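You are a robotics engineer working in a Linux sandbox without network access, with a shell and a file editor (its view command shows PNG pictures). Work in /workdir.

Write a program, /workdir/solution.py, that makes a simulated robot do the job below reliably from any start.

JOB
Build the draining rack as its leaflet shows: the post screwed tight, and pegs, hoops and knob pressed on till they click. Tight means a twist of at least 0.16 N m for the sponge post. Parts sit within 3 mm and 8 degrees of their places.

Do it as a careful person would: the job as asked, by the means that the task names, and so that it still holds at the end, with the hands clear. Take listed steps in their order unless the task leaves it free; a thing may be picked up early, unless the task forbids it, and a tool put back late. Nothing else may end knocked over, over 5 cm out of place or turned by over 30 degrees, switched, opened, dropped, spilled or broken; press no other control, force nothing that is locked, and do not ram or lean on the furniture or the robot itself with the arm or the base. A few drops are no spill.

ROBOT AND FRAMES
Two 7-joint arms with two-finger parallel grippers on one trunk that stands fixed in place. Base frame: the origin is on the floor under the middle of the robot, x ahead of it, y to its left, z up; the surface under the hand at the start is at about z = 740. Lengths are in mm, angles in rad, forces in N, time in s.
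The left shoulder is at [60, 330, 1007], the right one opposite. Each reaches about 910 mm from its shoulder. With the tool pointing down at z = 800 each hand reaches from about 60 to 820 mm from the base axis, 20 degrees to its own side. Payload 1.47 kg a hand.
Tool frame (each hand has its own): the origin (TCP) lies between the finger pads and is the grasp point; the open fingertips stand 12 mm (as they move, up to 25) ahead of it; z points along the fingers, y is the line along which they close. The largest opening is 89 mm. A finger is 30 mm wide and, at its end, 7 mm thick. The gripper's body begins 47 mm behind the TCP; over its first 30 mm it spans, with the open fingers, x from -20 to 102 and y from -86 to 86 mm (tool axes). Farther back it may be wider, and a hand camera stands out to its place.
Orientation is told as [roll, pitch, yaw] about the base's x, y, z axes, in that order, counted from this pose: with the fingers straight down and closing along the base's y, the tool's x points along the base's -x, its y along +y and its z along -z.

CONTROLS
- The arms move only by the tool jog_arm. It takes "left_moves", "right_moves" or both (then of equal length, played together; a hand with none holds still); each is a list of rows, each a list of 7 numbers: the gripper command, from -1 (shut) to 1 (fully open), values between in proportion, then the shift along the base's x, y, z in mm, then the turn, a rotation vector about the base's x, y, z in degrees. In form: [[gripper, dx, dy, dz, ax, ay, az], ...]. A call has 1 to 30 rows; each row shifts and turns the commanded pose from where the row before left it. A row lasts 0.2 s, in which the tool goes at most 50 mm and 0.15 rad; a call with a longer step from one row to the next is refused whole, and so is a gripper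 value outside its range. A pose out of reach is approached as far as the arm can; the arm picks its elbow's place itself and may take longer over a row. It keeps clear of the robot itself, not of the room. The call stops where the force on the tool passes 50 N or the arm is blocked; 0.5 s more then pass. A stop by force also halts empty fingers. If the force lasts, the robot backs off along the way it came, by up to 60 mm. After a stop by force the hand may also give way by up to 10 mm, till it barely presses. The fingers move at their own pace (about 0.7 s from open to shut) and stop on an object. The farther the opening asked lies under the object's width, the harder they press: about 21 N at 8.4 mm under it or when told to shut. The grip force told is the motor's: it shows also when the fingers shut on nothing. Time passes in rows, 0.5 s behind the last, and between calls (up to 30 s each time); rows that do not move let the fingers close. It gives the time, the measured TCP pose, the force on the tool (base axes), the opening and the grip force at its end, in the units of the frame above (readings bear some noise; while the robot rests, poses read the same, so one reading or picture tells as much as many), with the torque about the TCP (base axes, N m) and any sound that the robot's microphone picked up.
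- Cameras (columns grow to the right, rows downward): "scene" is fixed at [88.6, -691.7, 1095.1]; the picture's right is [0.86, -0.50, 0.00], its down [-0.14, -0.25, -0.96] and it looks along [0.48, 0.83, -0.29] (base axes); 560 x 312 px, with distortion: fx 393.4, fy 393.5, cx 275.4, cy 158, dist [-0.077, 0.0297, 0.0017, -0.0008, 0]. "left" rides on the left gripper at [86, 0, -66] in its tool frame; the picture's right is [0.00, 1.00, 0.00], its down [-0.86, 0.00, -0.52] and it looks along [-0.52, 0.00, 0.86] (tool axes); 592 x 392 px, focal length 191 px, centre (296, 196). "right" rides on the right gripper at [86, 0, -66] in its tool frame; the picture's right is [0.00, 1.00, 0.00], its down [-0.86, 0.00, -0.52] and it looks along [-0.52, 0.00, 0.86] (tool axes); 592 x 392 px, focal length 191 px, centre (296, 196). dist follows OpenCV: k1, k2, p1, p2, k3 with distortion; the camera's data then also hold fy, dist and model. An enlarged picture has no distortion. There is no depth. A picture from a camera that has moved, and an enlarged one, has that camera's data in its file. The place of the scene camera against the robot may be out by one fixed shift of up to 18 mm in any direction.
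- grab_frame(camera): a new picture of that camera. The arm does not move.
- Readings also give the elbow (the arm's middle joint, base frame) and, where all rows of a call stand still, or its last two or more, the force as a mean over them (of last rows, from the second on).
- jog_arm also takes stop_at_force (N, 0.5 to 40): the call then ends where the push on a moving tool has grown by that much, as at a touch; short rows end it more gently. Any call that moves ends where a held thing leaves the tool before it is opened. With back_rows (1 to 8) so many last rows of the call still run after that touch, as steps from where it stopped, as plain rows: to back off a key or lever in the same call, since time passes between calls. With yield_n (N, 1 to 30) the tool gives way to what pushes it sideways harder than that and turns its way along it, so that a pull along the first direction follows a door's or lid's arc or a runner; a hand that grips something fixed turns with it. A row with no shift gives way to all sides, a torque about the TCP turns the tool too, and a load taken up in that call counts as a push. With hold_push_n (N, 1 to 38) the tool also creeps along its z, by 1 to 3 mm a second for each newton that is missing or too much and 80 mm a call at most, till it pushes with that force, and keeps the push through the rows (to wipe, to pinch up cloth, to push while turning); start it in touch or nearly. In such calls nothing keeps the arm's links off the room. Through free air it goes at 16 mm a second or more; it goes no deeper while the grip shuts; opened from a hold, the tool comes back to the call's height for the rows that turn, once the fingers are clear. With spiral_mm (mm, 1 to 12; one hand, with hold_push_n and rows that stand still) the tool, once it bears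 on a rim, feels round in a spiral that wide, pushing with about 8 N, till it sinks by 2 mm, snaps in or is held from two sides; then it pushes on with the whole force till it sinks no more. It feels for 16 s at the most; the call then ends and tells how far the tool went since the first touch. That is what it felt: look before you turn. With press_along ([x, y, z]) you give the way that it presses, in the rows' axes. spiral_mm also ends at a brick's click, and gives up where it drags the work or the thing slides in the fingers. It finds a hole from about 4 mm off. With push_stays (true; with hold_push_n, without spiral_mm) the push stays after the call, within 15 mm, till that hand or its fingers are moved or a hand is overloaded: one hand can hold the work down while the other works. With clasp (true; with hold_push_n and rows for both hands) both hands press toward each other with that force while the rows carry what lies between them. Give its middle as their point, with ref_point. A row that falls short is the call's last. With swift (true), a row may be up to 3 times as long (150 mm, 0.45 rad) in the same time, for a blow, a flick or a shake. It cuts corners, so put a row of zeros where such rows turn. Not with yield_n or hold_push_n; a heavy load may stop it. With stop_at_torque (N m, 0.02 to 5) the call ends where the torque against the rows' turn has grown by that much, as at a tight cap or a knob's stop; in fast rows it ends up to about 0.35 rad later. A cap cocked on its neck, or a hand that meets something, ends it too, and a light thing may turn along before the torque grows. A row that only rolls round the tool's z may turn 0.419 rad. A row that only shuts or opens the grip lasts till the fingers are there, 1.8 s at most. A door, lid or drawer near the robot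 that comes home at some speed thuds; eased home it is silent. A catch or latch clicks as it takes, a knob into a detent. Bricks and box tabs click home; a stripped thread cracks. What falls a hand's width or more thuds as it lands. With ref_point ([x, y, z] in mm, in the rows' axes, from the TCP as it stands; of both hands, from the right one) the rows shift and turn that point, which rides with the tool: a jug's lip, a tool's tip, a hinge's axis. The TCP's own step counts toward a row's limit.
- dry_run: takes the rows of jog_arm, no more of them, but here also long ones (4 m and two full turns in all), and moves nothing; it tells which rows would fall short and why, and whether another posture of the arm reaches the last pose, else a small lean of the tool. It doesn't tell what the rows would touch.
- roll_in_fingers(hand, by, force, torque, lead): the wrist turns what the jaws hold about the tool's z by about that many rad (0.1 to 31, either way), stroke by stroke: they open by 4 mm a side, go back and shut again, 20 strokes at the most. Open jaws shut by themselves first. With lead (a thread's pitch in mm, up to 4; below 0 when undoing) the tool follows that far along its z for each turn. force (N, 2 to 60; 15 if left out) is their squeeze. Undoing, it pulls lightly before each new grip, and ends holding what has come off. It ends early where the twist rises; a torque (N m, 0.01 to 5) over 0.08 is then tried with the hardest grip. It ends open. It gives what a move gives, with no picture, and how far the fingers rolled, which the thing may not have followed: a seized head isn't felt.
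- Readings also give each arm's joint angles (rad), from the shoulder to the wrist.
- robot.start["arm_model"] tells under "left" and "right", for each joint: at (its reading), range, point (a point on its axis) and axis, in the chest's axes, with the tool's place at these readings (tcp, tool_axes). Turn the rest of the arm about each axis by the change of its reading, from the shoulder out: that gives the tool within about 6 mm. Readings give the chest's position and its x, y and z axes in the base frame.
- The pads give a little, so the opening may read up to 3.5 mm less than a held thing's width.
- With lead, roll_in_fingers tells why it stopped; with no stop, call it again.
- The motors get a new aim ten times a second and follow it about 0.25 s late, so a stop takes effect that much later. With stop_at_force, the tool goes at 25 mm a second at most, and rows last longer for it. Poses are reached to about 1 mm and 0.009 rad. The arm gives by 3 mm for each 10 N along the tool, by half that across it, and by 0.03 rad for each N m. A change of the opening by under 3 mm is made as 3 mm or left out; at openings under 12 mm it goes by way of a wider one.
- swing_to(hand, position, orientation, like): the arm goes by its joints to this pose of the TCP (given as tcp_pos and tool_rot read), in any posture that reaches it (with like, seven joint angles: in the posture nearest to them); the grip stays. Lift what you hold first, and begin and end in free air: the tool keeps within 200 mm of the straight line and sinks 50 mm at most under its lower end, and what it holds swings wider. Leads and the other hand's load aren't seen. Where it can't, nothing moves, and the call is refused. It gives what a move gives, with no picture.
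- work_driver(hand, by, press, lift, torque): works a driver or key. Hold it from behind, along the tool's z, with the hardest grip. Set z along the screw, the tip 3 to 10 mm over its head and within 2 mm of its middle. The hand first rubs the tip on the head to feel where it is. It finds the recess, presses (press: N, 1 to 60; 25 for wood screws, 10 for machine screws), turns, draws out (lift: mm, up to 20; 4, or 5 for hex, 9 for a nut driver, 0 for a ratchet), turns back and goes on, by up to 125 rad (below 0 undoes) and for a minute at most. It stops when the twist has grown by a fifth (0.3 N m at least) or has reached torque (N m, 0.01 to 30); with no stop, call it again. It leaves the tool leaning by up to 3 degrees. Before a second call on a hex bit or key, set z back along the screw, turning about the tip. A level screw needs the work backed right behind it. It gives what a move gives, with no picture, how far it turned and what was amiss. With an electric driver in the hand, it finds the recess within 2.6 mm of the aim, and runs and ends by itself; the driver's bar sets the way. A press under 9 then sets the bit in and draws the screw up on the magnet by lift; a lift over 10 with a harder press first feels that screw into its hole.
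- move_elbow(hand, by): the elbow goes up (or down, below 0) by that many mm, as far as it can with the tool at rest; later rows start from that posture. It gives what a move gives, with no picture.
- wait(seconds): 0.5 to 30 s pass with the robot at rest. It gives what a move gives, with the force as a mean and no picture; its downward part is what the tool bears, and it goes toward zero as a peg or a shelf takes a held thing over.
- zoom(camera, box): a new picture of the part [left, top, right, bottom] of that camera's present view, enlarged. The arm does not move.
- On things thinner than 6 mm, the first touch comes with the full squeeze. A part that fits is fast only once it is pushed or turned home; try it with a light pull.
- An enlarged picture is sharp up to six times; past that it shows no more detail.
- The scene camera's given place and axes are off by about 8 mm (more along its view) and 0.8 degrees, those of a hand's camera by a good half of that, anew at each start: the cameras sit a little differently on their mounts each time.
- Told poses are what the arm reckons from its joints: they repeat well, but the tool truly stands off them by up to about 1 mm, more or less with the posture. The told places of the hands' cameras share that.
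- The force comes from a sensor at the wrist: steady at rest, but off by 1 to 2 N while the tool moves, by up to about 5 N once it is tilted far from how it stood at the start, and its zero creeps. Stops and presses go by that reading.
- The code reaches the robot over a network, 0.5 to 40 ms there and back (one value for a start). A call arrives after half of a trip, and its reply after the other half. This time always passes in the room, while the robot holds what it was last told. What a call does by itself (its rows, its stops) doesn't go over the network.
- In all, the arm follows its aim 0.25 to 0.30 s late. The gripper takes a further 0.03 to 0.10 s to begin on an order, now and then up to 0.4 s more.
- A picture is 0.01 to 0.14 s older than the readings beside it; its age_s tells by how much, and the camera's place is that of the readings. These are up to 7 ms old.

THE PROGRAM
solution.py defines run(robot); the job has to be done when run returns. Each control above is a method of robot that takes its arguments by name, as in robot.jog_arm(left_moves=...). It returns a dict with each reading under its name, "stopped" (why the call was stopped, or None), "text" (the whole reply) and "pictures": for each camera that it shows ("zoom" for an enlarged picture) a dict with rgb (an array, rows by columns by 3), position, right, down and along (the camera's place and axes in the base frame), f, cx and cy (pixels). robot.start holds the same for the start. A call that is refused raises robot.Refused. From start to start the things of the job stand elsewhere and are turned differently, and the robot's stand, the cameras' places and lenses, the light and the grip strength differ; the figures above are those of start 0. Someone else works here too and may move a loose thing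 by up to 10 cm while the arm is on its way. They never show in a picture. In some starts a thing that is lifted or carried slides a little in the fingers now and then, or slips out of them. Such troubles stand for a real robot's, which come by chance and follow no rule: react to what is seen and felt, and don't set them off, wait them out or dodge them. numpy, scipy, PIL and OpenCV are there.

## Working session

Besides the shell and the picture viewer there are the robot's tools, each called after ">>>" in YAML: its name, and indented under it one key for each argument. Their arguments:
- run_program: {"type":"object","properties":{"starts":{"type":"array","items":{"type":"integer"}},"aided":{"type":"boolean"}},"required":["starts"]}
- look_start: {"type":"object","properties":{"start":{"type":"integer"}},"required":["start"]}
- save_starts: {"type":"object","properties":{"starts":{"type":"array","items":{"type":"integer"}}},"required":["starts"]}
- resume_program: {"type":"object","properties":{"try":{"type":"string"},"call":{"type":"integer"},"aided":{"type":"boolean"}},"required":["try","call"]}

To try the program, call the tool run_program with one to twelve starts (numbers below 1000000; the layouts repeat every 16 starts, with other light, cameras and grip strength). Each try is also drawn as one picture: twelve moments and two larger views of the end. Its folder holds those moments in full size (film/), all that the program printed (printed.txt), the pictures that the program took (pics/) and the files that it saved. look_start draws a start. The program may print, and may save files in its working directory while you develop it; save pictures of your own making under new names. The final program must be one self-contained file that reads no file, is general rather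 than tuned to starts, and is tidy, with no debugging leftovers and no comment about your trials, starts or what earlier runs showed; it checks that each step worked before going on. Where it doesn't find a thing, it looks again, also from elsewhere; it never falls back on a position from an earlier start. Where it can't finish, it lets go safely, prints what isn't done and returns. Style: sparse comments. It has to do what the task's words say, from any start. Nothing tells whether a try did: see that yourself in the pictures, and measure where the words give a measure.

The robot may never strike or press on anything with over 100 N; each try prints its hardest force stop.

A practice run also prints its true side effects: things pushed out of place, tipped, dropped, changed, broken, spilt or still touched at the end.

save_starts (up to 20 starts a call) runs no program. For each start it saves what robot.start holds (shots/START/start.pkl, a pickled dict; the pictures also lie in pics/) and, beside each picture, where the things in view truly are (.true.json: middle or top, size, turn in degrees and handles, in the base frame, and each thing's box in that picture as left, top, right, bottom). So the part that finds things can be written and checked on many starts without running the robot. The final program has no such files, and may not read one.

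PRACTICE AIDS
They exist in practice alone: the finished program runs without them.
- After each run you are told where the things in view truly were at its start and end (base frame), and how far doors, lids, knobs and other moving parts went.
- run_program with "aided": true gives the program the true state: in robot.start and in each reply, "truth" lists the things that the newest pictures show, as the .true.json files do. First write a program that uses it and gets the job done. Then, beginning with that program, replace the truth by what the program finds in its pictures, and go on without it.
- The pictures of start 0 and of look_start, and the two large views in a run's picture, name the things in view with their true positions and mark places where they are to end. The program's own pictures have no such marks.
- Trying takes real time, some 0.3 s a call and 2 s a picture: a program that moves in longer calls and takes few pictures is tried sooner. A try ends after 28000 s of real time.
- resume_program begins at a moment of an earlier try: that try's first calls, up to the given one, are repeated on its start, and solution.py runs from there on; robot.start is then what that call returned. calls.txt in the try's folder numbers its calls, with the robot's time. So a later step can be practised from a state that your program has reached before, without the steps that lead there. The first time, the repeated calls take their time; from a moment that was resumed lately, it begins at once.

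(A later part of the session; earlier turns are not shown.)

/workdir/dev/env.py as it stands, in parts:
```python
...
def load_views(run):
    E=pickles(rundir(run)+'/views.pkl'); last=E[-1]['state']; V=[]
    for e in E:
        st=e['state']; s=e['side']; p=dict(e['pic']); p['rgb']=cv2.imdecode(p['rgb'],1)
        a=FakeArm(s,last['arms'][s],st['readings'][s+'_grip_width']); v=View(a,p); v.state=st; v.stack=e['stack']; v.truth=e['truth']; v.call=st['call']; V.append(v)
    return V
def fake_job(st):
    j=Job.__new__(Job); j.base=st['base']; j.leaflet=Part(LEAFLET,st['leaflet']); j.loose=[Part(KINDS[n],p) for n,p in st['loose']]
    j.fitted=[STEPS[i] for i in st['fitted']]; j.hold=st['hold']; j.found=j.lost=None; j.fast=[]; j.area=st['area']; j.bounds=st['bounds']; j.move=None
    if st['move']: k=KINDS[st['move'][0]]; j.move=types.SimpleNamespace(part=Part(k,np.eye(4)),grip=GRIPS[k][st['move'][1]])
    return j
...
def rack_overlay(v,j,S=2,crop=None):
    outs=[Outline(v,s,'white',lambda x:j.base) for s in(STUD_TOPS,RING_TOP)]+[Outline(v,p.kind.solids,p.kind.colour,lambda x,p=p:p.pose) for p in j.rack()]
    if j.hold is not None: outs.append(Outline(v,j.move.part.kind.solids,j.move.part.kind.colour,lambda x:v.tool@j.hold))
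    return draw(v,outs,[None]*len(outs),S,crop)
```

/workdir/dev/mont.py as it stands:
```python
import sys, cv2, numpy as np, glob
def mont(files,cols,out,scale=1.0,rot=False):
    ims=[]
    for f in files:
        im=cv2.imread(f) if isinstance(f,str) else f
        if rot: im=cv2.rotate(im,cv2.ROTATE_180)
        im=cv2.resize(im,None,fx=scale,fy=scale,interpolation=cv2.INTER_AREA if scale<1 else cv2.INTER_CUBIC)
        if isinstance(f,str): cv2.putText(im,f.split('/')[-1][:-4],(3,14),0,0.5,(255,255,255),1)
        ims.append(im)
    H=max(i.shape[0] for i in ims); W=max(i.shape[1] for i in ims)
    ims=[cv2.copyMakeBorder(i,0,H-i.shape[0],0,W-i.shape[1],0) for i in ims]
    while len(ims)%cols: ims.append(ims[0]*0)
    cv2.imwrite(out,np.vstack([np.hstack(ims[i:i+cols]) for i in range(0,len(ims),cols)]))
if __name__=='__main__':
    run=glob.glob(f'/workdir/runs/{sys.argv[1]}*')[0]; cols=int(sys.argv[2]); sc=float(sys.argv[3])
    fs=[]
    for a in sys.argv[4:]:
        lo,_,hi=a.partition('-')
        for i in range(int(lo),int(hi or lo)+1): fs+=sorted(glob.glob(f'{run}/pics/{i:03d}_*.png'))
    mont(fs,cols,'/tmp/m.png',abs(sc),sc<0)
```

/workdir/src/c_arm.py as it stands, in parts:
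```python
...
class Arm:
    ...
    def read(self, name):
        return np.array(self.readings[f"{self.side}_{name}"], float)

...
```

```bash
cd /workdir && cat src/f_terrain.py src/g_plan.py; cat dev/hooks.py dev/mkres.py dev/env.py; ls; ls dev
```

```text
# ---------------------------------------------------------------- what is in the way

MAP_LOW, MAP_HIGH, MAP_STEP = np.array([200.0, -760.0]), np.array([1000.0, 760.0]), 2.0
MARGINS = (2, 5, 9, 15, 22)


def clutter_map(views, parts, front):
    """Heights of the things that are no part of the job: the space that no view shows to be empty."""
    solids = [solid for part in parts for solid in part.solids]
    filled, weight = volume(views, "thing", MAP_LOW, MAP_HIGH, 32, [view.hand() | view.cover(solids, 3) for view in views])
    full = np.uint8((filled > 0.8) & (weight > 1.5))
    layer, heights = cv2.morphologyEx(full[:5].min(0), cv2.MORPH_OPEN, np.ones((4, 4), np.uint8)), np.zeros_like(full[0])
    for level, cells in enumerate(full):
        layer = cv2.morphologyEx(cells, cv2.MORPH_OPEN, np.ones((3, 3), np.uint8)) & cv2.dilate(layer, disc(1))
        heights[layer > 0] = (level + 1) * CELL
    heights = cv2.resize(heights, None, fx=CELL / MAP_STEP, fy=CELL / MAP_STEP, interpolation=cv2.INTER_NEAREST)
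    heights[:max(0, int((front - MAP_LOW[0]) / MAP_STEP))] = 0
    return heights * (Terrain(0 * heights, parts).grown[15] == 0)


def skin(solids, spacing):
    """Points spread over the faces of some solids."""
    points = []
    for solid in solids:
        for corners in solid[ConvexHull(solid).simplices]:
            count = int(norm(corners - corners[[1, 2, 0]], axis=1).max() / spacing * 1.5) + 1
            i, j = np.triu_indices(count + 1)
            points.append(np.c_[i, j - i, count - j] @ corners / count)
    points = np.vstack(points)
    points = points[np.argsort(-norm(points - points.mean(0), axis=1))]
    return points[np.unique(np.round(points / spacing), axis=0, return_index=True)[1]]


@lru_cache(None)
def hand_skin(*openings):
    """Points on the fingers and on the rest of the hand, at these openings."""
    return (skin([s for opening in openings for s in finger_solids(opening)], 4),
            skin(gripper_solids(max(openings))[4:] + WRIST, 11))


class Terrain:
    """A map of heights above the table."""

    def __init__(self, clutter, parts):
        solids = [solid for part in parts for solid in (placed(part.pose, RELIEF) if part.kind is BASE else part.solids)]
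        top = np.zeros_like(clutter)
        for solid in sorted(solids, key=lambda s: s[:, 2].max()):
            corners = np.int32(np.round((solid[:, :2] - MAP_LOW)[:, ::-1] / MAP_STEP * 8))
            cv2.fillConvexPoly(top, cv2.convexHull(corners), int(np.clip(round(solid[:, 2].max() - TABLE), 0, 255)), shift=3)
        self.top = np.maximum(top, clutter)
        self.grown = {margin: cv2.dilate(self.top, disc(margin / MAP_STEP)) for margin in (0, *MARGINS)}
        self.grown["wrist"] = cv2.dilate(self.grown[22], np.ones((43, 43), np.uint8))

    def depth(self, points, margin):
        """How far the deepest point lies under the top of whatever is within the margin of it."""
        cells = np.int32((points[..., :2] - MAP_LOW) / MAP_STEP + 0.5).clip(0, np.array(self.top.shape) - 1)
        return (self.grown[margin][cells[..., 0], cells[..., 1]] + (TABLE - points[..., 2])).max(-1)

    def crowding(self, arm, poses, openings):
        """A cost for each tool pose that grows as the room around the hand shrinks; infinite if it would touch."""
        fingers, body = (apply(poses, points) for points in hand_skin(*openings))
        cost = np.where(self.depth(arm.wrist(poses)[:, None], "wrist") < -52, 0, np.inf)
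        for near, wide, price in zip(MARGINS, MARGINS[1:], (np.inf, 2.0, 0.6, 0.25)):
            cost += np.where((self.depth(fingers, near) > -0.5) | (self.depth(body, wide) > -near - 2), price, 0)
        return cost

    def free_spots(self, area, near, count):
        """Places within the hull of some points that have room around them, the roomiest and nearest first."""
        inside = cv2.fillConvexPoly(np.zeros_like(self.top), cv2.convexHull(np.int32((area - MAP_LOW)[:, ::-1] / MAP_STEP)), 1)
        room = cv2.distanceTransform(np.uint8(self.top == 0) & cv2.dilate(inside, disc(20)), cv2.DIST_L2, 3) * MAP_STEP
        places = np.moveaxis(np.indices(room.shape), 0, -1) * MAP_STEP + MAP_LOW
        score = np.minimum(room, 80) - 0.05 * norm(places - near, axis=2)
        spots = []
        for _ in range(count):
            spots.append(places[np.unravel_index(score.argmax(), score.shape)])
            score[norm(places - spots[-1], axis=2) < 90] = -np.inf
        return spots
# ---------------------------------------------------------------- ways to hold and to move a part

PAD = 15.5


@dataclass(eq=False)
class Grip:
    pose: np.ndarray        # of the tool, in the part's frame
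    centre: np.ndarray      # between the pads: x along them, y across them, z along the part
    width: float
    price: float
    fits: bool              # whether the part can be fitted in this grip
    skew: float = 0.0       # degrees by which the shutting fingers have to swing the part round

    @property
    def gap(self):
        return self.width + 14 + 0.5 * abs(self.skew)

    def on(self, poses):
        return about((poses @ self.centre)[..., :3, 3], self.skew) @ poses @ self.pose


def make_grip(lean, corner, out, height, width, heading=0, side=1, price=0.0, fits=True):
    """The tool leans by lean from the part's axis; the pads' upper (1) or lower (-1) corner is at this height and this far out from it."""
    pose = (turn(Z, heading) @ shift(out, 0, height) @ turn(Y, -lean) @ frame(np.diag([side, -side, -1]), 0)
            @ shift(-side * corner * PAD, 0, -fingertip(width)))
    centre = turn(Z, heading) @ shift(z=height - corner * 5)
    return Grip(pose, centre, width, price + 0.008 * min(lean, 45) + 0.15 * (side < 0), fits)


def from_above(height, width, headings=(0,), leans=(0, 15, 30, 45), **more):
    return [make_grip(lean, -1, -PAD * (1 - 0.85 * lean / 45) * np.cos(np.radians(lean)), height, width, heading, side, **more)
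            for lean in leans for side in ((1, -1) if lean else (1,)) for heading in headings]


def from_aside(middle, bite, width, leans, headings=(0,), **more):
    """Grips on a lying part: the pads meet it about a middle height and reach down past its axis by bite."""
    grips = []
    for lean in leans:
        corner = 1 if lean <= 90 else -1
        slope = np.tan(np.radians(min(lean, 180 - lean, 89)))
        height = middle + corner * min(PAD, bite * (slope - 1 / slope) / 2)
        grips += [make_grip(lean, corner, bite, height, width, heading, side, **more) for heading in headings for side in (1, -1)]
    return grips


def hoop_grips():
    """On the bar and a little way into one bend, so that the hoop can't swing; a lying hoop is taken by a leg."""
    grips = [make_grip(lean, -1, 0.32 * lean - 25.5, 66 - 0.3 * lean, 5.7, 90, side) for lean in (0, 15, 30, 45) for side in (1, -1)]
    grips.append(make_grip(0, -1, -5.5, 66, 5.7, 90))
    for grip in grips:
        grip.centre = turn(Z, 90) @ shift(z=75)
    legs = from_aside(44, 4, 5.7, (45, 60, 90), range(-30, 31, 15), fits=False)
    return grips + carried(legs, shift(y=35)) + carried(legs, shift(y=-35))


def carried(grips, pose):
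    return [replace(grip, pose=pose @ grip.pose, centre=pose @ grip.centre, fits=False) for grip in grips]


def skewed(grips):
    return [replace(grip, skew=skew, price=grip.price + abs(skew) / 20, fits=False) for grip in grips for skew in (-45, -22, 22, 45)]


def shallow(*places):
    """Grips with just the fingertips, at places (height, width) along a part that lies among other things."""
    return [grip for middle, width in places for grip in from_aside(middle, 2.5, width, (55, 90, 125), price=1.5, fits=False)]


def tumbling(kind, width):
    """Grips with which a short part is turned a quarter, from either end to its side or back."""
    grips = [make_grip(lean, -1, min(width / 2 - 0.3 - 2 * PAD * np.cos(np.radians(lean)), -3), 0.3, width, side=side, price=0.5, fits=False)
             for lean, side in ((54, 1), (36, -1))]
    return grips + carried(grips, kind.overturn)


GRIPS = {
    PEG: from_aside(45, 7, 13.4, (45, 55, 65, 75)) + from_aside(45, 7, 13.4, (30, 90, 110, 135, 150), fits=False)
    + skewed(from_aside(42, 7, 13.4, (55, 70, 120, 135))) + from_above(38, 13.6) + shallow((8, 26.8), (34, 14), (58, 12.8)),
    TIP: from_above(3, 18.5) + from_aside(11, 7, 18.5, (60, 75)) + from_aside(9, 7, 18.5, (90, 120), fits=False)
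    + tumbling(TIP, 18.5) + shallow((9, 18.5)) + from_above(10, 18.5, leans=(0, 30), price=1.5),
    HOOP: hoop_grips(),
    POST: from_above(54, 12.7, leans=(0,)) + from_above(54, 12.7, leans=(15, 30), fits=False) + shallow((33, 17.7), (70, 12.7))
    + from_aside(40, 9, 17.7, (30, 45, 55, 65, 75, 90, 110, 135, 150), fits=False) + skewed(from_aside(40, 9, 17.7, (45, 65, 120, 140))),
    DISH: from_above(3, 60) + tumbling(DISH, 60) + from_above(8, 60, leans=(0, 30), price=1.5),
    HANGER: from_above(2.5, 46.8, range(0, 60, 15), (0, 15, 30)) + tumbling(HANGER, 46.8),
    KNOB: from_above(8, 21, leans=(0, 15, 30)) + tumbling(KNOB, 21) + shallow((10, 21)),
    BEAKER: from_above(55, 58) + from_aside(60, 10, 58, (45, 60)) + from_aside(25, 10, 58, (90, 120, 135), fits=False),
    DIVIDER: from_above(81, 15.5, range(0, 90, 15), (0, 15, 30)) + from_aside(88, 5, 15.5, (30, 45, 90), range(0, 90, 15), fits=False),
}
FOOT_GRIPS = from_above(6.5, 30, leans=(32, 40))
FINGERTIPS = np.array([make_grip(lean, -1, -2 if lean else -PAD, 0, 0).pose for lean in (0, 15, 30)])


def alike(kind, pose):
    """The poses in which a part of this kind looks as it does in the given one."""
    count = kind.folds or 24
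    return pose @ turn(Z, np.arange(count) * 360 / count)


class Planner:
    def __init__(self, arms):
        self.arms, self.failed = arms, []

    def costs(self, arm, poses, openings, terrain):
        """What it costs to bring an open hand to each of these tool poses."""
        cost = np.full(len(poses), np.inf)
        lean = angle_between(poses[:, :3, 2], -Z)
        able = np.flatnonzero((lean < 77) & (abs(poses[:, 2, 1]) < 0.15) & (norm(arm.wrist(poses) - arm.pivots[0], axis=1) < STRETCH + 10))
        if len(able):
            cost[able] = terrain.crowding(arm, poses[able], openings) + (lean[able] / 70) ** 4
        for other, pose in self.failed:
            cost += 2 * (other is arm) * (norm((poses - pose)[:, :3, 3], axis=1) < 40) * (norm(turn_between(pose, poses), axis=1) < 0.3)
        return cost

    def best(self, arms, tools, openings, terrain, *stages):
        """The arm and the tool pose, out of some, for which all stages of a motion come cheapest."""
        tools = tools.reshape(-1, 4, 4)
        costs = np.tile(angle_between(tools[:, :3, 2], -Z) / 20, (len(arms), 1))
        for arm, cost in zip(arms, costs):
            for stage in stages:
                cost += self.costs(arm, stage @ tools, openings, terrain)
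                if np.isfinite(cost).any():
                    cost[np.isfinite(cost)] += arm.strain(stage @ tools[np.isfinite(cost)])
        if not np.isfinite(costs).any():
            raise Trouble("there is no room for the hand")
        side, index = np.unravel_index(costs.argmin(), costs.shape)
        return arms[side], tools[index]

    def options(self, kind, poses, terrain, ways):
        """For each of a part's poses and each way (arm, grip) to hold it: the least cost, and the tool's pose for it."""
        variants = np.array([alike(kind, pose) for pose in poses])
        tools = np.array([np.concatenate([grip.on(variants[:1]), variants[1:] @ grip.pose]) for _, grip in ways])
        cost = np.array([self.costs(arm, tool.reshape(-1, 4, 4), (grip.width, grip.gap), terrain).reshape(tool.shape[:2])
                         for (arm, grip), tool in zip(ways, tools)])
        for arm in self.arms:
            chosen = np.isfinite(cost) & np.array([other is arm for other, _ in ways])[:, None, None]
            if chosen.any():
                cost[chosen] += arm.strain(tools[chosen])
        best = cost.argmin(2)[..., None, None, None]
        return cost.min(2).T, np.swapaxes(np.take_along_axis(tools, best, 2)[:, :, 0], 0, 1)

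    def plan(self, part, terrain, busy, seat=None, rests=()):
        """The first move on the cheapest way to a part's seat, by way of rests on the table if need be; without a seat, to a rest."""
        ways = [(arm, grip) for arm in self.arms for grip in GRIPS[part.kind] if len(rests) or grip.fits]
        cost, tools = self.options(part.kind, [part.pose, *rests] + [seat] * (seat is not None), terrain, ways)
        togo = np.zeros(len(cost) - 1)
        if seat is not None:
            cost[-1, [not grip.fits for _, grip in ways]] = togo[:-1] = np.inf
        legs = cost[:, None] + cost[None, 1:] + [2 + grip.price + 0.3 * (arm is not busy) for arm, grip in ways]
        leg = legs.min(2)
        for _ in range(3):
            togo = np.minimum(togo, (leg[1:] + togo).min(1))
        stop = np.argmin(leg[0] + togo)
        way = legs[0, stop].argmin()
        arm, grip = ways[way]
        return Move(leg[0, stop] + togo[stop], part, arm, grip, tools[0, way], tools[stop + 1, way] @ inv(grip.pose), stop == len(rests))


@dataclass(eq=False)
class Move:
    cost: float
    part: Part
    arm: Arm
    grip: Grip
    pick: np.ndarray        # the tool's pose for taking the part
    goal: np.ndarray        # the part's pose at the end
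    final: bool             # whether that is its seat


# ---- dev hooks
import pickle as _pk, time as _time, traceback as _tb, sys as _sys
np.set_printoptions(precision=1, suppress=True, linewidth=200)
_log = open('log.txt', 'w'); _n = [0]; _J = [None]; _print = print
def L(*a):
    _print(f"[{_n[0]} {_J[0].arms[0].readings['t']:.0f}]", *a, file=_log, flush=True)
def print(*a):
    L('PRINT', *a); _print(f"[{_n[0]}]", *[str(x)[:110] for x in a])
def _wrap(cls, name, before=None, after=None):
    f = getattr(cls, name)
    def g(self, *a, **k):
        if before: before(self, *a, **k)
        r = f(self, *a, **k)
        if after: after(self, r, *a, **k)
        return r
    setattr(cls, name, g)
def _state(j):
    return dict(base=j.base, leaflet=j.leaflet and j.leaflet.pose, loose=[(p.kind.name, p.pose) for p in j.loose], astray=[p.astray for p in j.loose],
                fitted=[STEPS.index(s) for s in j.fitted], fast=[STEPS.index(s) for s in j.fast], lost=j.lost and (j.lost.kind.name, j.lost.pose),
                hold=j.hold, area=j.area, bounds=j.bounds, busy=j.busy and j.busy.side,
                move=j.move and (j.move.part.kind.name, GRIPS[j.move.part.kind].index(j.move.grip)), call=_n[0],
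                arms={a.side: dict(stand=a.stand, mount=a.mount, drift=a.drift, white=a.white, asked=a.asked) for a in j.arms},
                readings={k: v for k, v in j.arms[0].readings.items() if k not in ('pictures', 'text', 'truth', 'arm_model')})
def _called(arm, r, name, **k):
    _n[0] += 1
    if 'pictures' in r and name in ('zoom', 'grab_frame'):
        p = dict(list(r['pictures'].values())[0]); p['rgb'] = cv2.imencode('.png', p['rgb'])[1]
        f = _sys._getframe(); st = []
        while f: st.append(f.f_code.co_name); f = f.f_back
        with open('views.pkl', 'ab') as o: _pk.dump(dict(pic=p, side=arm.side, state=_state(_J[0]), stack=[s for s in st if s not in ('g', '_called', 'call', 'look')], truth=r.get('truth')), o)
    else:
        s = arm.side; opts = {a[:9]: b for a, b in k.items() if not a.endswith('moves') and a != 'press_along'}
        if name != 'wait' and opts or r.get('stopped') or r.get('heard'):
            L('   ', s[0], len(k.get(s + '_moves', ())), *[f'{a}={b}' for a, b in opts.items()], arm.pose[:3, 3], 'F', arm.read('contact_force'), 'w', arm.opening, (r.get('stopped') or '')[:170].replace('the force on the tool changed by as much as was asked', 'TOUCH').replace('stopped in ', '').split('; the commanded')[0], r.get('heard') or '')
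_wrap(Arm, 'call', after=_called)
_wrap(Arm, 'twist', after=lambda a, r, p: L('    twist %.3f' % r, 'roll %.2f' % a.roll))
_wrap(Arm, 'grip', after=lambda a, r, w: L('    grip %.0f' % w, a.opening, a.read('finger_force'), a.pose[:3, 3], a.read('contact_force')))
_wrap(Job, '__init__', after=lambda j, r, robot: _J.__setitem__(0, j))
def _move(j, m, *a):
    g = m.grip
    L('MOVE', m.part.kind.name, m.part.middle, m.arm.side, 'lean %.0f%s skew %d' % (angle_between(g.pose[:3, 2], -Z), '+' if g.pose[2, 0] > -.01 else '-', g.skew), 'cost %.1f' % m.cost, 'final' if m.final else m.goal[:3, 3])
_wrap(Job, 'choose', after=_move)
def _dump(j, seat):
    with open('states.pkl', 'ab') as o: _pk.dump(dict(_state(j), step=STEPS.index(seat), clutter=cv2.imencode('.png', j.clutter)[1], model={a.side: (a.zero, a.limits, a.pivots, a.axes, a.tool, a.lens['f']) for a in j.arms}), o)
_seat = [None]
def _step(j, seat):
    _seat[0] = seat; L('STEP', STEPS.index(seat), seat.kind.name)
_wrap(Job, 'do', before=_step)
for _name in ('survey', 'search', 'find_rack', 'put_down', 'set_aside', 'insert', 'press', 'screw', 'tighten', 'draw_near'):
    _wrap(Job, _name, before=lambda j, *a, _name=_name, **k: L(' ' + _name))
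for _name in ('fill', 'search', 'sits'):
    _wrap(Job, _name, before=lambda j, *a: _dump(j, _seat[0]))
_wrap(Job, 'get_bearings', after=lambda j, r: L('stock', j.base[:2, 3], [(p.kind.name.split()[-1], *p.middle[:2].round().astype(int).tolist()) for p in j.loose]))
_wrap(Job, 'search', after=lambda j, r: print('found', j.found.kind.name, j.found.middle, j.found.pose[:3, 2] * 10, j.found.astray))
_wrap(Job, 'sits', after=lambda j, r, seat: r or print('NOT SITTING', seat.kind.name))
_cand = candidates
def candidates(*a):
    r = _cand(*a); L('  candidates', [('%.2f' % s, p.middle.round().tolist(), (p.pose[:3, 2] * 10).round().tolist(), int(p.astray)) for s, p in r[:4]]); return r
_fit = fit; _last = []
def fit(outlines, spread, reaches=(4, 2, 1)):
    x, q = _fit(outlines, spread, reaches); f = _sys._getframe(1); who = f.f_code.co_name
    if who == 'refine': who = f.f_back.f_code.co_name
    if who == 'attempt': _last.append(q)
    if who.startswith(('sight', 'sits')): L('  ', who, 'q %.2f' % q, 'n', sum(len(o.points) for o in outlines), np.where(np.array(spread) < .3, np.degrees(x), x)[np.array(spread) > 0])
    return x, q
_sl = Job.sight_load
def _sight_load(j, view):
    h = j.hold; _last.clear(); _sl(j, view); c = j.move.grip.centre; d = inv(h @ c) @ j.hold @ c
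    L('   sight_load q %.2f/%.2f' % (_last[0], max(_last)), d[:3, 3], np.degrees(Rotation.from_matrix(d[:3, :3]).as_rotvec()))
Job.sight_load = _sight_load
_run = run
def run(robot):
    t0 = _time.time()
    try: dev_run(robot) if 'dev_run' in globals() else _run(robot)
    except Exception: _print(_tb.format_exc()[-600:]); L(_tb.format_exc())
    _print('wall %.0f sim %.0f' % (_time.time() - t0, _J[0].arms[0].readings['t']))
"""mkres.py RUN CALL [last step]: writes dev/res.py, which goes on from the state saved at that call"""
import sys,glob,pickle,base64,zlib
run=glob.glob(f'/workdir/runs/{sys.argv[1]}*')[0]; S=[]
with open(run+'/states.pkl','rb') as f:
    while True:
        try: S.append(pickle.load(f))
        except EOFError: break
s=[s for s in S if s['call']<=int(sys.argv[2])][-1]; last=int(sys.argv[3]) if len(sys.argv)>3 else 17
print(run.split('/')[-1],'call',s['call'],'step',s['step'])
open('/workdir/dev/res.py','w').write(f'''
def dev_run(robot):
    import base64, zlib
    S = _pk.loads(zlib.decompress(base64.b64decode({base64.b64encode(zlib.compress(pickle.dumps(s)))!r})))
    class R:
        Refused = robot.Refused
        def __getattr__(s, n): return getattr(robot, n)
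    r = R(); r.start = dict(robot.start); K = {{k.name: k for k in KIT}}
    r.start['pictures'] = {{side: dict(rgb=np.zeros((392, 592, 3)), f=S['model'][side][5]) for side in ('left', 'right')}}
    j = Job(r); _n[0] = S['call']
    for a in j.arms:
        a.zero, a.limits, a.pivots, a.axes, a.tool, _ = S['model'][a.side]; a.__dict__.update(S['arms'][a.side])
        if S['busy'] == a.side: j.busy = a
    j.base, j.leaflet, j.area, j.bounds, j.clutter = S['base'], Part(LEAFLET, S['leaflet']), S['area'], S['bounds'], cv2.imdecode(S['clutter'], 0)
    j.loose = [Part(K[n], p, a) for (n, p), a in zip(S['loose'], S['astray'])]
    j.fitted, j.fast = [STEPS[i] for i in S['fitted']], [STEPS[i] for i in S['fast']]
    j.lost = S['lost'] and Part(K[S['lost'][0]], S['lost'][1])
    try:
        for seat in STEPS[S['step']:{last}+1]: j.do(seat)
    except Trouble as t: print('Stopped', t)
    j.let_go()
''')
import glob,sys,types,pickle,time
sys.path.insert(0,'/workdir/dev')
for _f in sorted(glob.glob('/workdir/src/[a-z]_*.py')): exec(compile(open(_f).read(),_f,'exec'))
from mont import mont
np.set_printoptions(precision=2,suppress=True,linewidth=190)
KINDS={k.name:k for k in KIT}
class FakeArm:
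    def __init__(s,side,st=None,opening=89):
        s.side=side; s.mount=s.stand=np.eye(4); s.white=None; s.opening=opening
        if st: s.__dict__.update(st)
def pickles(path):
    out=[]
    with open(path,'rb') as f:
        while True:
            try: out.append(pickle.load(f))
            except EOFError: return out
def rundir(run): return glob.glob(f'/workdir/runs/{run}*')[0]
def load_views(run):
    E=pickles(rundir(run)+'/views.pkl'); last=E[-1]['state']; V=[]
    for e in E:
        st=e['state']; s=e['side']; p=dict(e['pic']); p['rgb']=cv2.imdecode(p['rgb'],1)
        a=FakeArm(s,last['arms'][s],st['readings'][s+'_grip_width']); v=View(a,p); v.state=st; v.stack=e['stack']; v.truth=e['truth']; v.call=st['call']; V.append(v)
    return V
def fake_job(st):
    j=Job.__new__(Job); j.base=st['base']; j.leaflet=Part(LEAFLET,st['leaflet']); j.loose=[Part(KINDS[n],p) for n,p in st['loose']]
    j.fitted=[STEPS[i] for i in st['fitted']]; j.hold=st['hold']; j.found=j.lost=None; j.fast=[]; j.area=st['area']; j.bounds=st['bounds']; j.move=None
    if st['move']: k=KINDS[st['move'][0]]; j.move=types.SimpleNamespace(part=Part(k,np.eye(4)),grip=GRIPS[k][st['move'][1]])
    return j
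def draw(view,outs,xs,S=1,crop=None):
    im=cv2.resize(view.rgb[...,::-1],None,fx=S,fy=S,interpolation=cv2.INTER_CUBIC); allp=[]
    for o,x in zip(outs,xs):
        if o.view is not view: continue
        o.match(x,1); ok=o.agrees(x); px=(view.pixels(apply(o.to_camera(x),o.points))+.5)*S-.5; allp+=list(px)
        for (u,v),k in zip(px,ok):
            if 0<=u<im.shape[1]-1 and 0<=v<im.shape[0]-1: cv2.circle(im,(int(round(u)),int(round(v))),S//3,(255,255,0) if k else (255,0,255),-1)
    if crop and allp:
        a=np.maximum(np.min(allp,0)-crop,0).astype(int); b=(np.max(allp,0)+crop).astype(int); im=im[a[1]:b[1],a[0]:b[0]]
    return im
def show_parts(view,parts,S=1,crop=None):
    return draw(view,[Outline(view,p.kind.solids,p.kind.colour,lambda x,p=p:p.pose) for p in parts],[None]*len(parts),S,crop)
def real_job(S):
    j=fake_job(S); j.clutter=cv2.imdecode(S['clutter'],0); j.arms=[]; rd=dict(S['readings'])
    for side in('left','right'):
        a=Arm.__new__(Arm); a.side=side; a.readings=rd; a.outward=1 if side=='left' else -1
        a.zero,a.limits,a.pivots,a.axes,a.tool,_=S['model'][side]; a.__dict__.update(S['arms'][side]); j.arms.append(a)
    j.planner=Planner(j.arms); j.busy=None; return j
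def rack_overlay(v,j,S=2,crop=None):
    outs=[Outline(v,s,'white',lambda x:j.base) for s in(STUD_TOPS,RING_TOP)]+[Outline(v,p.kind.solids,p.kind.colour,lambda x,p=p:p.pose) for p in j.rack()]
    if j.hold is not None: outs.append(Outline(v,j.move.part.kind.solids,j.move.part.kind.colour,lambda x:v.tool@j.hold))
    return draw(v,outs,[None]*len(outs),S,crop)
build.sh
dev
pics
runs
shots
solution.py
src
start0
base1.pkl
base1.py
cal1.pkl
cal1.py
col1.py
collect.py
data.py
env.py
fing1.py
fix004.npy
geo0.py
hooks.py
ik1.py
leaf1.py
lib0.py
meas1.py
meas2.py
meas3.py
mkres.py
mont.py
only.py
plan1.py
plan2.py
sur1.pkl
sur1.py
sur1_old.pkl
sur2.pkl
sur2.py
top1.py
```

```bash
cd /workdir && ls runs | tail -8; cut -c1-170 runs/018_start18/log.txt | head -130
```

```text
015_start18
015_start19
016_start17
017_start18
018_start16
018_start17
018_start18
018_start20
[0 0]  survey
[19 20] stock [ 686.2 -114.6] [('beaker', 687, -334), ('divider', 820, -406), ('hoop', 736, 130), ('hoop', 648, 63), ('hoop', 690, 190), ('hoop', 786, 255), ('peg', 531, 
[19 20] STEP 0 cup peg
[19 20] MOVE cup peg [454.4 267.8 754.4] left lean 65+ skew 0 cost 3.6 final
[21 33]    sight_part q 0.73 n 176 [-2.3 -1.6 -0.9]
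[23 36]     l 5 stop_at_f=7 [442.7 255.8 771.3] F [-0.1  0.1 -0.2] w 27.5  
[24 37]     grip 0 13.5 28.1 [442.6 255.8 771.3] [ 0.1  0.1 -0.4]
[24 37]  insert
[26 44]     l 1 stop_at_f=7 [719.   -5.9 820.1] F [-0.4  0.2 -0.4] w 13.5  
[27 44]    sight_load q 0.81/0.83 [ 1.3 -0.1 -0.2] [ 0.1 -1.2  0. ]
[27 44]    sight_rack q 0.00 n 0 [0. 0. 0. 0.]
[27 44]  find_rack
[33 50]    sight_rack q 0.90 n 164 [ 0.8  0.1 -0.5  0.2]
[33 50]    sight_rack q 0.87 n 147 [-1.6  0.7 -0.3  0. ]
[33 50]    sight_rack q 0.85 n 196 [ 1.4 -0.7  0.  -0. ]
[35 54]     l 1 stop_at_f=7 [717.1  -6.6 820.8] F [-0.1  0.1 -0.5] w 13.5  
[36 54]    sight_load q 0.86/0.86 [ 0.2 -0.  -0.3] [0.1 0.1 0. ]
[36 54]    sight_rack q 0.80 n 16 [-1.8  0.6  0.  -0. ]
[39 57]     l 11 stop_at_f=5 [718.2  -6.  808.2] F [0.5 0.  0.5] w 13.5 row 7 (left hand): TOUCH 
[40 74]     l 10 hold_push=8 spiral_mm=4 [713.3  -9.8 800.6] F [ 4.  -0.3  6.2] w 13.5  
[41 78]     l 16 stop_at_f=24 [715.2  -9.5 791.6] F [-0.1  0.4  2. ] w 13.5 row 16 (left hand): TOUCH snap
[42 79]     grip 27 27.5 0.1 [715.7  -9.3 790.5] [-0.1 -0.4 -0.3]
[45 82]    sight_rack q 0.73 n 160 [ 0.5 -0.  -0.1  0.2]
[45 82]    sits q 0.67 n 118 [0.1 0.1 0.1]
[45 82] STEP 1 cup peg
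[45 82] MOVE cup peg [529.2   7.8 754.4] left lean 65+ skew 0 cost 3.3 final
[47 87]    sight_part q 0.72 n 173 [-1.4 -0.6 -0.4]
[49 90]     l 5 stop_at_f=7 [518.2  -2.5 771.2] F [ 0.2 -0.1 -0.3] w 27.5  
[50 91]     grip 0 13.5 27.7 [518.3  -2.4 771.3] [ 0.2 -0.1 -0.1]
[50 91]  insert
[52 98]     l 1 stop_at_f=7 [718.5 -46.1 819.9] F [-0.1 -0.1 -0.4] w 13.5  
[53 98]    sight_load q 0.82/0.83 [ 1.7 -0.3 -0.3] [ 0.2 -1.6  0. ]
[53 98]    sight_rack q 0.35 n 129 [-0.4 -0.6  0.1 -0.5]
[53 98]  find_rack
[59 104]    sight_rack q 0.77 n 232 [ 1.2 -0.8 -0.1 -0.2]
[59 104]    sight_rack q 0.78 n 181 [-0.2  0.3  0.2  0. ]
[59 104]    sight_rack q 0.79 n 266 [ 0.1 -0.8 -0.2 -0.1]
[61 108]     l 1 stop_at_f=7 [715.7 -48.2 820.3] F [-0.1  0.  -0.2] w 13.5  
[62 108]    sight_load q 0.84/0.86 [-0.   0.  -0.2] [ 0.1  0.5 -0. ]
[62 108]    sight_rack q 0.52 n 170 [-1.3  0.4 -0.   0. ]
[65 112]     l 11 stop_at_f=5 [717.3 -46.3 807.4] F [ 0.8 -0.1  0.9] w 13.5 row 8 (left hand): TOUCH 
[66 129]     l 10 hold_push=8 spiral_mm=4 [722.1 -44.1 799.9] F [ 0.  -3.8  6. ] w 13.5  
[67 132]     l 16 stop_at_f=24 [723.8 -44.1 795.4] F [-3.4  2.   2.6] w 14.0 row 13 (left hand): TOUCH 
[68 134]     grip 27 26.8 0.1 [723.3 -44.1 795.3] [-0.2  0.  -0.1]
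[71 137]    sight_rack q 0.41 n 165 [0.5 0.6 0.  0.1]
[71 137]    sits q 0.37 n 111 [0.4 0.4 0.5]
[71 137]  press
[74 145]    sight_rack q 0.68 n 252 [-0.5 -0.1 -0.   0.3]
[75 146]     r 2 stop_at_f=7 [739.  -38.8 869.7] F [ 1.8  0.8 -2.3] w 0.0  
[76 151]     r 26 stop_at_f=34 [743.6 -37.  863.3] F [ 0.1 -0.4  1.3] w 0.0 row 22 (right hand): TOUCH snap
[79 153]    sight_rack q 0.74 n 236 [ 0.6  0.1  0.1 -0.1]
[79 153]    sits q 0.81 n 53 [0.2 0.1 0.1]
[79 153] STEP 2 cup peg
[79 153] MOVE cup peg [ 530.5 -136.5  754.4] right lean 45- skew 0 cost 3.9 final
[81 158]    sight_part q 0.86 n 213 [ 3.3 -3.7  0.5]
[83 161]     r 5 stop_at_f=7 [ 546.1 -152.5  770.3] F [ 0.1 -1.5  4.4] w 26.8  
[84 162]     grip 0 13.5 27.7 [ 546.2 -152.6  770.5] [ 0.5 -1.3  4.4]
[84 162]  insert
[87 172]     r 1 stop_at_f=7 [ 736.6 -106.5  823.5] F [ 2.1 -0.2  1.3] w 13.5  
[88 172]    sight_load q 0.53/0.53 [ 1.6  0.2 -1.9] [ 0.1  0.5 -0. ]
[88 172]    sight_rack q 0.35 n 185 [ 0.9  1.1 -0.1 -0.3]
[91 176]     r 11 stop_at_f=5 [ 738.2 -110.   812.4] F [1.9 0.4 1.9] w 13.5 row 7 (right hand): TOUCH 
[92 193]     r 10 hold_push=8 spiral_mm=4 [ 741.3 -110.1  805.3] F [-2.4  3.2  8.9] w 13.5  
[93 196]     r 16 stop_at_f=24 [ 740.4 -109.3  793.5] F [-1.9 -1.6  4.1] w 14.0 row 16 (right hand): TOUCH snap
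[94 198]     grip 27 26.8 0.0 [ 740.2 -109.3  793.4] [ 1.7 -0.3  1.6]
[97 200]    sight_rack q 0.52 n 452 [-0.1  0.9 -0.  -0.5]
[97 200]    sits q 0.59 n 139 [0.2 0.2 1. ]
[97 200] STEP 3 cup peg
[97 200] MOVE cup peg [532.4 229.6 754.4] left lean 75+ skew 0 cost 5.8 final
[100 208]    sight_part q 0.76 n 184 [-1.4  0.8 -0.5]
[102 211]     l 5 stop_at_f=7 [535.  240.6 769.9] F [-0.5 -0.3 -0.1] w 27.5  
[103 212]     grip 0 13.5 28.1 [534.9 240.5 769.9] [-0.5 -0.3  0. ]
[103 212]  insert
[105 220]     l 1 stop_at_f=7 [ 726.7 -133.6  820.6] F [-0.5  0.  -0.4] w 13.5  
[106 220]    sight_load q 0.88/0.88 [ 0.9 -0.1 -0.2] [ 0.  -1.8 -0. ]
[106 220]    sight_rack q 0.40 n 328 [-0.9 -0.9  0.1  0.8]
[109 224]     l 11 stop_at_f=5 [ 723.7 -132.7  811.3] F [-0.2  0.2  0. ] w 13.5 row 4 (left hand): TOUCH 
[110 241]     l 10 hold_push=8 spiral_mm=4 [ 723.3 -129.7  801.1] F [-0.2 -1.9  6.5] w 13.2  
[111 244]     l 16 stop_at_f=24 [ 723.  -131.1  799.1] F [-4.2  2.   1.8] w 13.2 row 13 (left hand): TOUCH 
[112 246]     grip 27 26.8 0.0 [ 722.9 -131.1  799.1] [-0.3  0.   0. ]
[115 249]    sight_rack q 0.59 n 224 [ 0.1 -1.1  0.  -0.4]
[115 249]    sits q 0.69 n 133 [ 0.4 -0.   0.6]
[115 249]  press
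[118 257]    sight_rack q 0.69 n 526 [ 0.8 -0.1  0.2  0.1]
[119 259]     r 2 stop_at_f=7 [ 750.1 -127.9  868.5] F [ 1.1  0.4 -0.7] w 0.0  
[120 264]     r 26 stop_at_f=34 [ 754.3 -125.3  861.9] F [-1.1 -0.1  1.8] w 0.0 row 22 (right hand): TOUCH snap
[123 266]    sight_rack q 0.70 n 499 [ 0.   0.1  0.4 -0. ]
[123 266]    sits q 0.53 n 105 [ 0.  -0.1  0.1]
[123 266] STEP 4 peg tip
[123 266] MOVE peg tip [486.6  95.  750.2] left lean 30- skew 0 cost 3.8 final
[126 274]    sight_part q 0.51 n 87 [-2.7 -2.6]
[128 278]     l 5 stop_at_f=7 [484.3  87.2 772.5] F [ 0.1 -0.5  0. ] w 32.0  
[129 279]     grip 0 16.0 28.1 [484.3  87.2 772.5] [-0.1 -0.4 -0.1]
[129 279]  insert
[131 287]     l 1 stop_at_f=7 [735.8  10.2 876.3] F [-0.5  0.   0. ] w 16.0  
[132 287]    sight_load q 0.36/0.55 [ 8.3  0.  -4.3] [-0.  -0.3 -0. ]
[132 287]    sight_rack q 0.40 n 559 [-3.  -1.4 -1.1  0.1]
[134 290]     l 1 stop_at_f=7 [729.1  19.4 879.5] F [-0.6 -0.3  0.3] w 16.0  
[135 290]    sight_load q 0.56/0.69 [ 4.  -0.  -1.3] [  0.  -11.6  -0. ]
[135 290]    sight_rack q 0.43 n 564 [ 0.3  0.  -0.7  0.1]
[138 295]     l 11 stop_at_f=5 [730.1  16.8 856.5] F [-0.6  0.4  2. ] w 16.0  
[139 296]     grip 32 32.5 0.1 [730.3  17.  855.6] [-0.2 -0.2  0.2]
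[142 298]    sight_rack q 0.48 n 599 [ 0.5  0.3 -0.6 -0.1]
[142 298]    sits q 0.10 n 93 [-0.1 -0.1  0. ]
[142 298]  search
[148 306]   candidates [('1.72', [701.0, 55.0, 749.0], [-0.0, 3.0, -10.0], 1), ('1.66', [702.0, 56.0, 748.0], [1.0, -4.0, 9.0], 1), ('1.64', [701.0, 55.0, 749.0], [-0.0, 
[154 313]   candidates [('1.73', [700.0, 56.0, 749.0], [6.0, -8.0, -0.0], 0), ('1.64', [702.0, 55.0, 749.0], [-6.0, 8.0, 0.0], 0), ('1.62', [702.0, 54.0, 750.0], [2.0, -2
[154 313] PRINT found peg tip [700.   56.2 749.4] [ 6.2 -7.9  0. ] False
[154 313] PRINT NOT SITTING peg tip
[154 313] MOVE peg tip [589.9 190.4 750.2] left lean 30+ skew 0 cost 3.2 final
[156 318]    sight_part q 0.76 n 120 [2.3 0.1]
[158 321]     l 5 stop_at_f=7 [586.5 190.6 772.4] F [ 0.1 -0.1  0.3] w 32.0  
[159 322]     grip 0 16.0 28.0 [586.5 190.4 772.4] [-0.1 -0.2  0.1]
[159 322]  insert
[161 326]     l 1 stop_at_f=7 [733.1  12.3 873.6] F [-0.5 -0.2  0.3] w 16.0  
[162 326]    sight_load q 0.52/0.63 [-1.1  0.  -4.9] [-0.  -0.5  0. ]
[162 326]    sight_rack q 0.71 n 317 [ 2.4 -0.1  0.4 -0.1]
[164 328]     l 1 stop_at_f=7 [735.    8.  879.2] F [ 0.1 -0.3  0.2] w 16.0  
[165 328]    sight_load q 0.65/0.69 [-0.  0. -0.] [-0. -0. -0.]
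[165 328]    sight_rack q 0.77 n 307 [-0.1  0.1  0.2  0. ]
[168 332]     l 11 stop_at_f=5 [735.4   9.1 865.5] F [-0.9  0.   1.3] w 16.0 row 9 (left hand): TOUCH 
[169 339]     l 10 hold_push=8 spiral_mm=4 [734.3   6.  853.6] F [-0.2  0.4  0.9] w 18.8 row 10 (left hand): it sank and bears again, or is held from two sides 
[170 340]     grip 32 32.8 0.1 [734.3   6.  853.4] [-0.3  0.1  0.4]
[173 342]    sight_rack q 0.66 n 399 [-0.   0.6  0.2 -0. ]
[173 342]    sits q 0.11 n 111 [-0.1 -0.  -0. ]
[173 342]  search
[179 349]   candidates [('1.76', [738.0, 1.0, 829.0], [0.0, 2.0, -10.0], 1), ('1.76', [738.0, 1.0, 829.0], [1.0, 1.0, -10.0], 1), ('1.72', [739.0, 2.0, 829.0], [-1.0, -1.
[185 354]   candidates [('1.94', [738.0, 2.0, 829.0], [-0.0, -1.0, 10.0], 1), ('1.94', [738.0, 2.0, 829.0], [-0.0, -0.0, 10.0], 1), ('1.83', [738.0, 2.0, 827.0], [0.0, 0.
[185 354] PRINT found peg tip [738.3   2.2 829.5] [-0.  -0.5 10. ] True
[185 354] STEP 5 peg tip
```

```bash
cd /workdir && cat dev/mont.py; grep -n -i -A7 "tip" runs/015_start19/log.txt | cut -c1-150 | head -60; cat > /tmp/a.py <<'E'
exec(open('/workdir/dev/env.py').read())
V=load_views('018_start18'); ims=[]
for v in V:
    if v.call in (132,135,162,165):
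        j=fake_job(v.state); ims.append(v.rgb[...,::-1].copy()); 
mont(ims,2)
E
python3 /tmp/a.py
```

```text
import sys, cv2, numpy as np, glob
def mont(files,cols,out,scale=1.0,rot=False):
    ims=[]
    for f in files:
        im=cv2.imread(f) if isinstance(f,str) else f
        if rot: im=cv2.rotate(im,cv2.ROTATE_180)
        im=cv2.resize(im,None,fx=scale,fy=scale,interpolation=cv2.INTER_AREA if scale<1 else cv2.INTER_CUBIC)
        if isinstance(f,str): cv2.putText(im,f.split('/')[-1][:-4],(3,14),0,0.5,(255,255,255),1)
        ims.append(im)
    H=max(i.shape[0] for i in ims); W=max(i.shape[1] for i in ims)
    ims=[cv2.copyMakeBorder(i,0,H-i.shape[0],0,W-i.shape[1],0) for i in ims]
    while len(ims)%cols: ims.append(ims[0]*0)
    cv2.imwrite(out,np.vstack([np.hstack(ims[i:i+cols]) for i in range(0,len(ims),cols)]))
if __name__=='__main__':
    run=glob.glob(f'/workdir/runs/{sys.argv[1]}*')[0]; cols=int(sys.argv[2]); sc=float(sys.argv[3])
    fs=[]
    for a in sys.argv[4:]:
        lo,_,hi=a.partition('-')
        for i in range(int(lo),int(hi or lo)+1): fs+=sorted(glob.glob(f'{run}/pics/{i:03d}_*.png'))
    mont(fs,cols,'/tmp/m.png',abs(sc),sc<0)
2:[19 19] stock [('beaker', 422, -236), ('divider', 796, -396), ('hoop', 662, 83), ('hoop', 692, 248), ('hoop', 598, 137), ('hoop', 691, 194), ('peg',
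3-[19 19] STEP 12 sponge post
4-[19 19]  draw_near
5-[19 19] MOVE sponge post [ 502.8 -346.3  756.1] right lean 65+ skew 0 cost 6.3 [ 560.5 -322.1  784.1]
6-[21 36]    sight_part q 0.70 n 231 [ 3.6 -2.3 -3. ]
7-[23 39]     jog_arm r 5 {'stop_at_force': 7} [ 512.5 -350.3  771.3] F [0.4 0.2 0.2] w 31.4  
8-[24 40]     grip 0 17.8 28.0 [ 512.6 -350.1  771.7] [ 0.5  0.  -0.1]
9-[24 40]  put_down
--
127:[170 292] stock [('beaker', 422, -236), ('divider', 796, -392), ('hoop', 692, 247), ('hoop', 598, 136), ('hoop', 662, 83), ('hoop', 691, 194), ('p
128-[170 292] PRINT knob: no knob is within reach
129-[170 292]  recover
130-[170 292]  survey
131:[189 314] stock [('beaker', 422, -237), ('divider', 795, -393), ('hoop', 692, 247), ('hoop', 598, 136), ('hoop', 662, 83), ('hoop', 691, 194), ('p
132-[189 314] PRINT knob: no knob is within reach
133-[189 314]  recover
134-[189 314]  survey
135:[208 336] stock [('beaker', 422, -237), ('divider', 796, -393), ('hoop', 692, 247), ('hoop', 597, 136), ('hoop', 662, 83), ('hoop', 691, 194), ('p
136-[208 336] PRINT knob: no knob is within reach
137-[208 336]  recover
138-[208 336]  survey
139:[227 359] stock [('beaker', 422, -235), ('divider', 796, -393), ('hoop', 692, 247), ('hoop', 662, 83), ('hoop', 691, 194), ('hoop', 597, 136), ('p
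140-[227 359] PRINT knob: no knob is within reach
141-[227 359]  recover
142-[227 359]  survey
143:[246 379] stock [('beaker', 422, -237), ('divider', 796, -393), ('hoop', 661, 83), ('hoop', 692, 247), ('hoop', 597, 136), ('hoop', 691, 194), ('p
144-[246 379] PRINT knob: no knob is within reach
145-[246 379]  recover
146-[246 379]  survey
147:[265 401] stock [('beaker', 422, -237), ('divider', 796, -393), ('hoop', 597, 136), ('hoop', 692, 247), ('hoop', 662, 83), ('hoop', 691, 194), ('p
148-[265 401] PRINT knob: no knob is within reach
149-[265 401]  recover
150-[265 401]  survey
151:[284 424] stock [('beaker', 421, -236), ('divider', 796, -393), ('hoop', 692, 247), ('hoop', 662, 83), ('hoop', 598, 136), ('hoop', 691, 194), ('p
152-[284 424] PRINT knob: no knob is within reach
153-[284 424]  recover
154-[284 424]  survey
155:[303 444] stock [('beaker', 422, -236), ('divider', 796, -393), ('hoop', 692, 248), ('hoop', 597, 137), ('hoop', 691, 194), ('hoop', 661, 84), ('p
156-[303 444] PRINT knob: no knob is within reach
157-[303 444]  recover
158-[303 444]  survey
159:[322 466] stock [('beaker', 422, -237), ('divider', 796, -393), ('hoop', 662, 83), ('hoop', 597, 136), ('hoop', 691, 247), ('hoop', 691, 194), ('p
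160-[322 466] PRINT knob: no knob is within reach
161-[322 466]  recover
162-[322 466]  survey
163:[341 488] stock [('beaker', 422, -236), ('divider', 796, -393), ('hoop', 692, 247), ('hoop', 662, 83), ('hoop', 597, 136), ('hoop', 691, 194), ('p
164-[341 488] PRINT knob: no knob is within reach
165-[341 488]  recover
166-[341 488]  survey
167:[360 510] stock [('beaker', 422, -237), ('divider', 796, -393), ('hoop', 692, 247), ('hoop', 662, 83), ('hoop', 598, 136), ('hoop', 691, 194), ('p
168-[360 510] PRINT knob: no knob is within reach
169-[360 510]  recover
170-[360 510]  survey
171:[379 531] stock [('beaker', 422, -237), ('divider', 796, -392), ('hoop', 692, 248), ('hoop', 662, 83), ('hoop', 598, 136), ('hoop', 691, 194), ('p
172-[379 531] PRINT knob: no knob is within reach
173-[379 531]  recover
174-[379 531]  survey
175:[398 553] stock [('beaker', 422, -237), ('divider', 796, -393), ('hoop', 692, 247), ('hoop', 662, 83), ('hoop', 598, 136), ('hoop', 691, 194), ('p
176-[398 553] PRINT knob: no knob is within reach
177-[398 553]  recoverTraceback (most recent call last):
  File "/tmp/a.py", line 6, in <module>
    mont(ims,2)
    ~~~~^^^^^^^
TypeError: mont() missing 1 required positional argument: 'out'
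```

```bash
cd /workdir && sed -i 's/def mont(files,cols,out,/def mont(files,cols,out="\/tmp\/m.png",/' dev/mont.py && cat > /tmp/a.py <<'E'
exec(open('/workdir/dev/env.py').read())
V=load_views('018_start18'); ims=[]
for v in V:
    if v.call in (132,162):
        j=fake_job(v.state); ims.append(v.rgb[...,::-1].copy()); ims.append(rack_overlay(v,j,1))
mont(ims,2)
E
python3 /tmp/a.py
```

```text
(no output)
```

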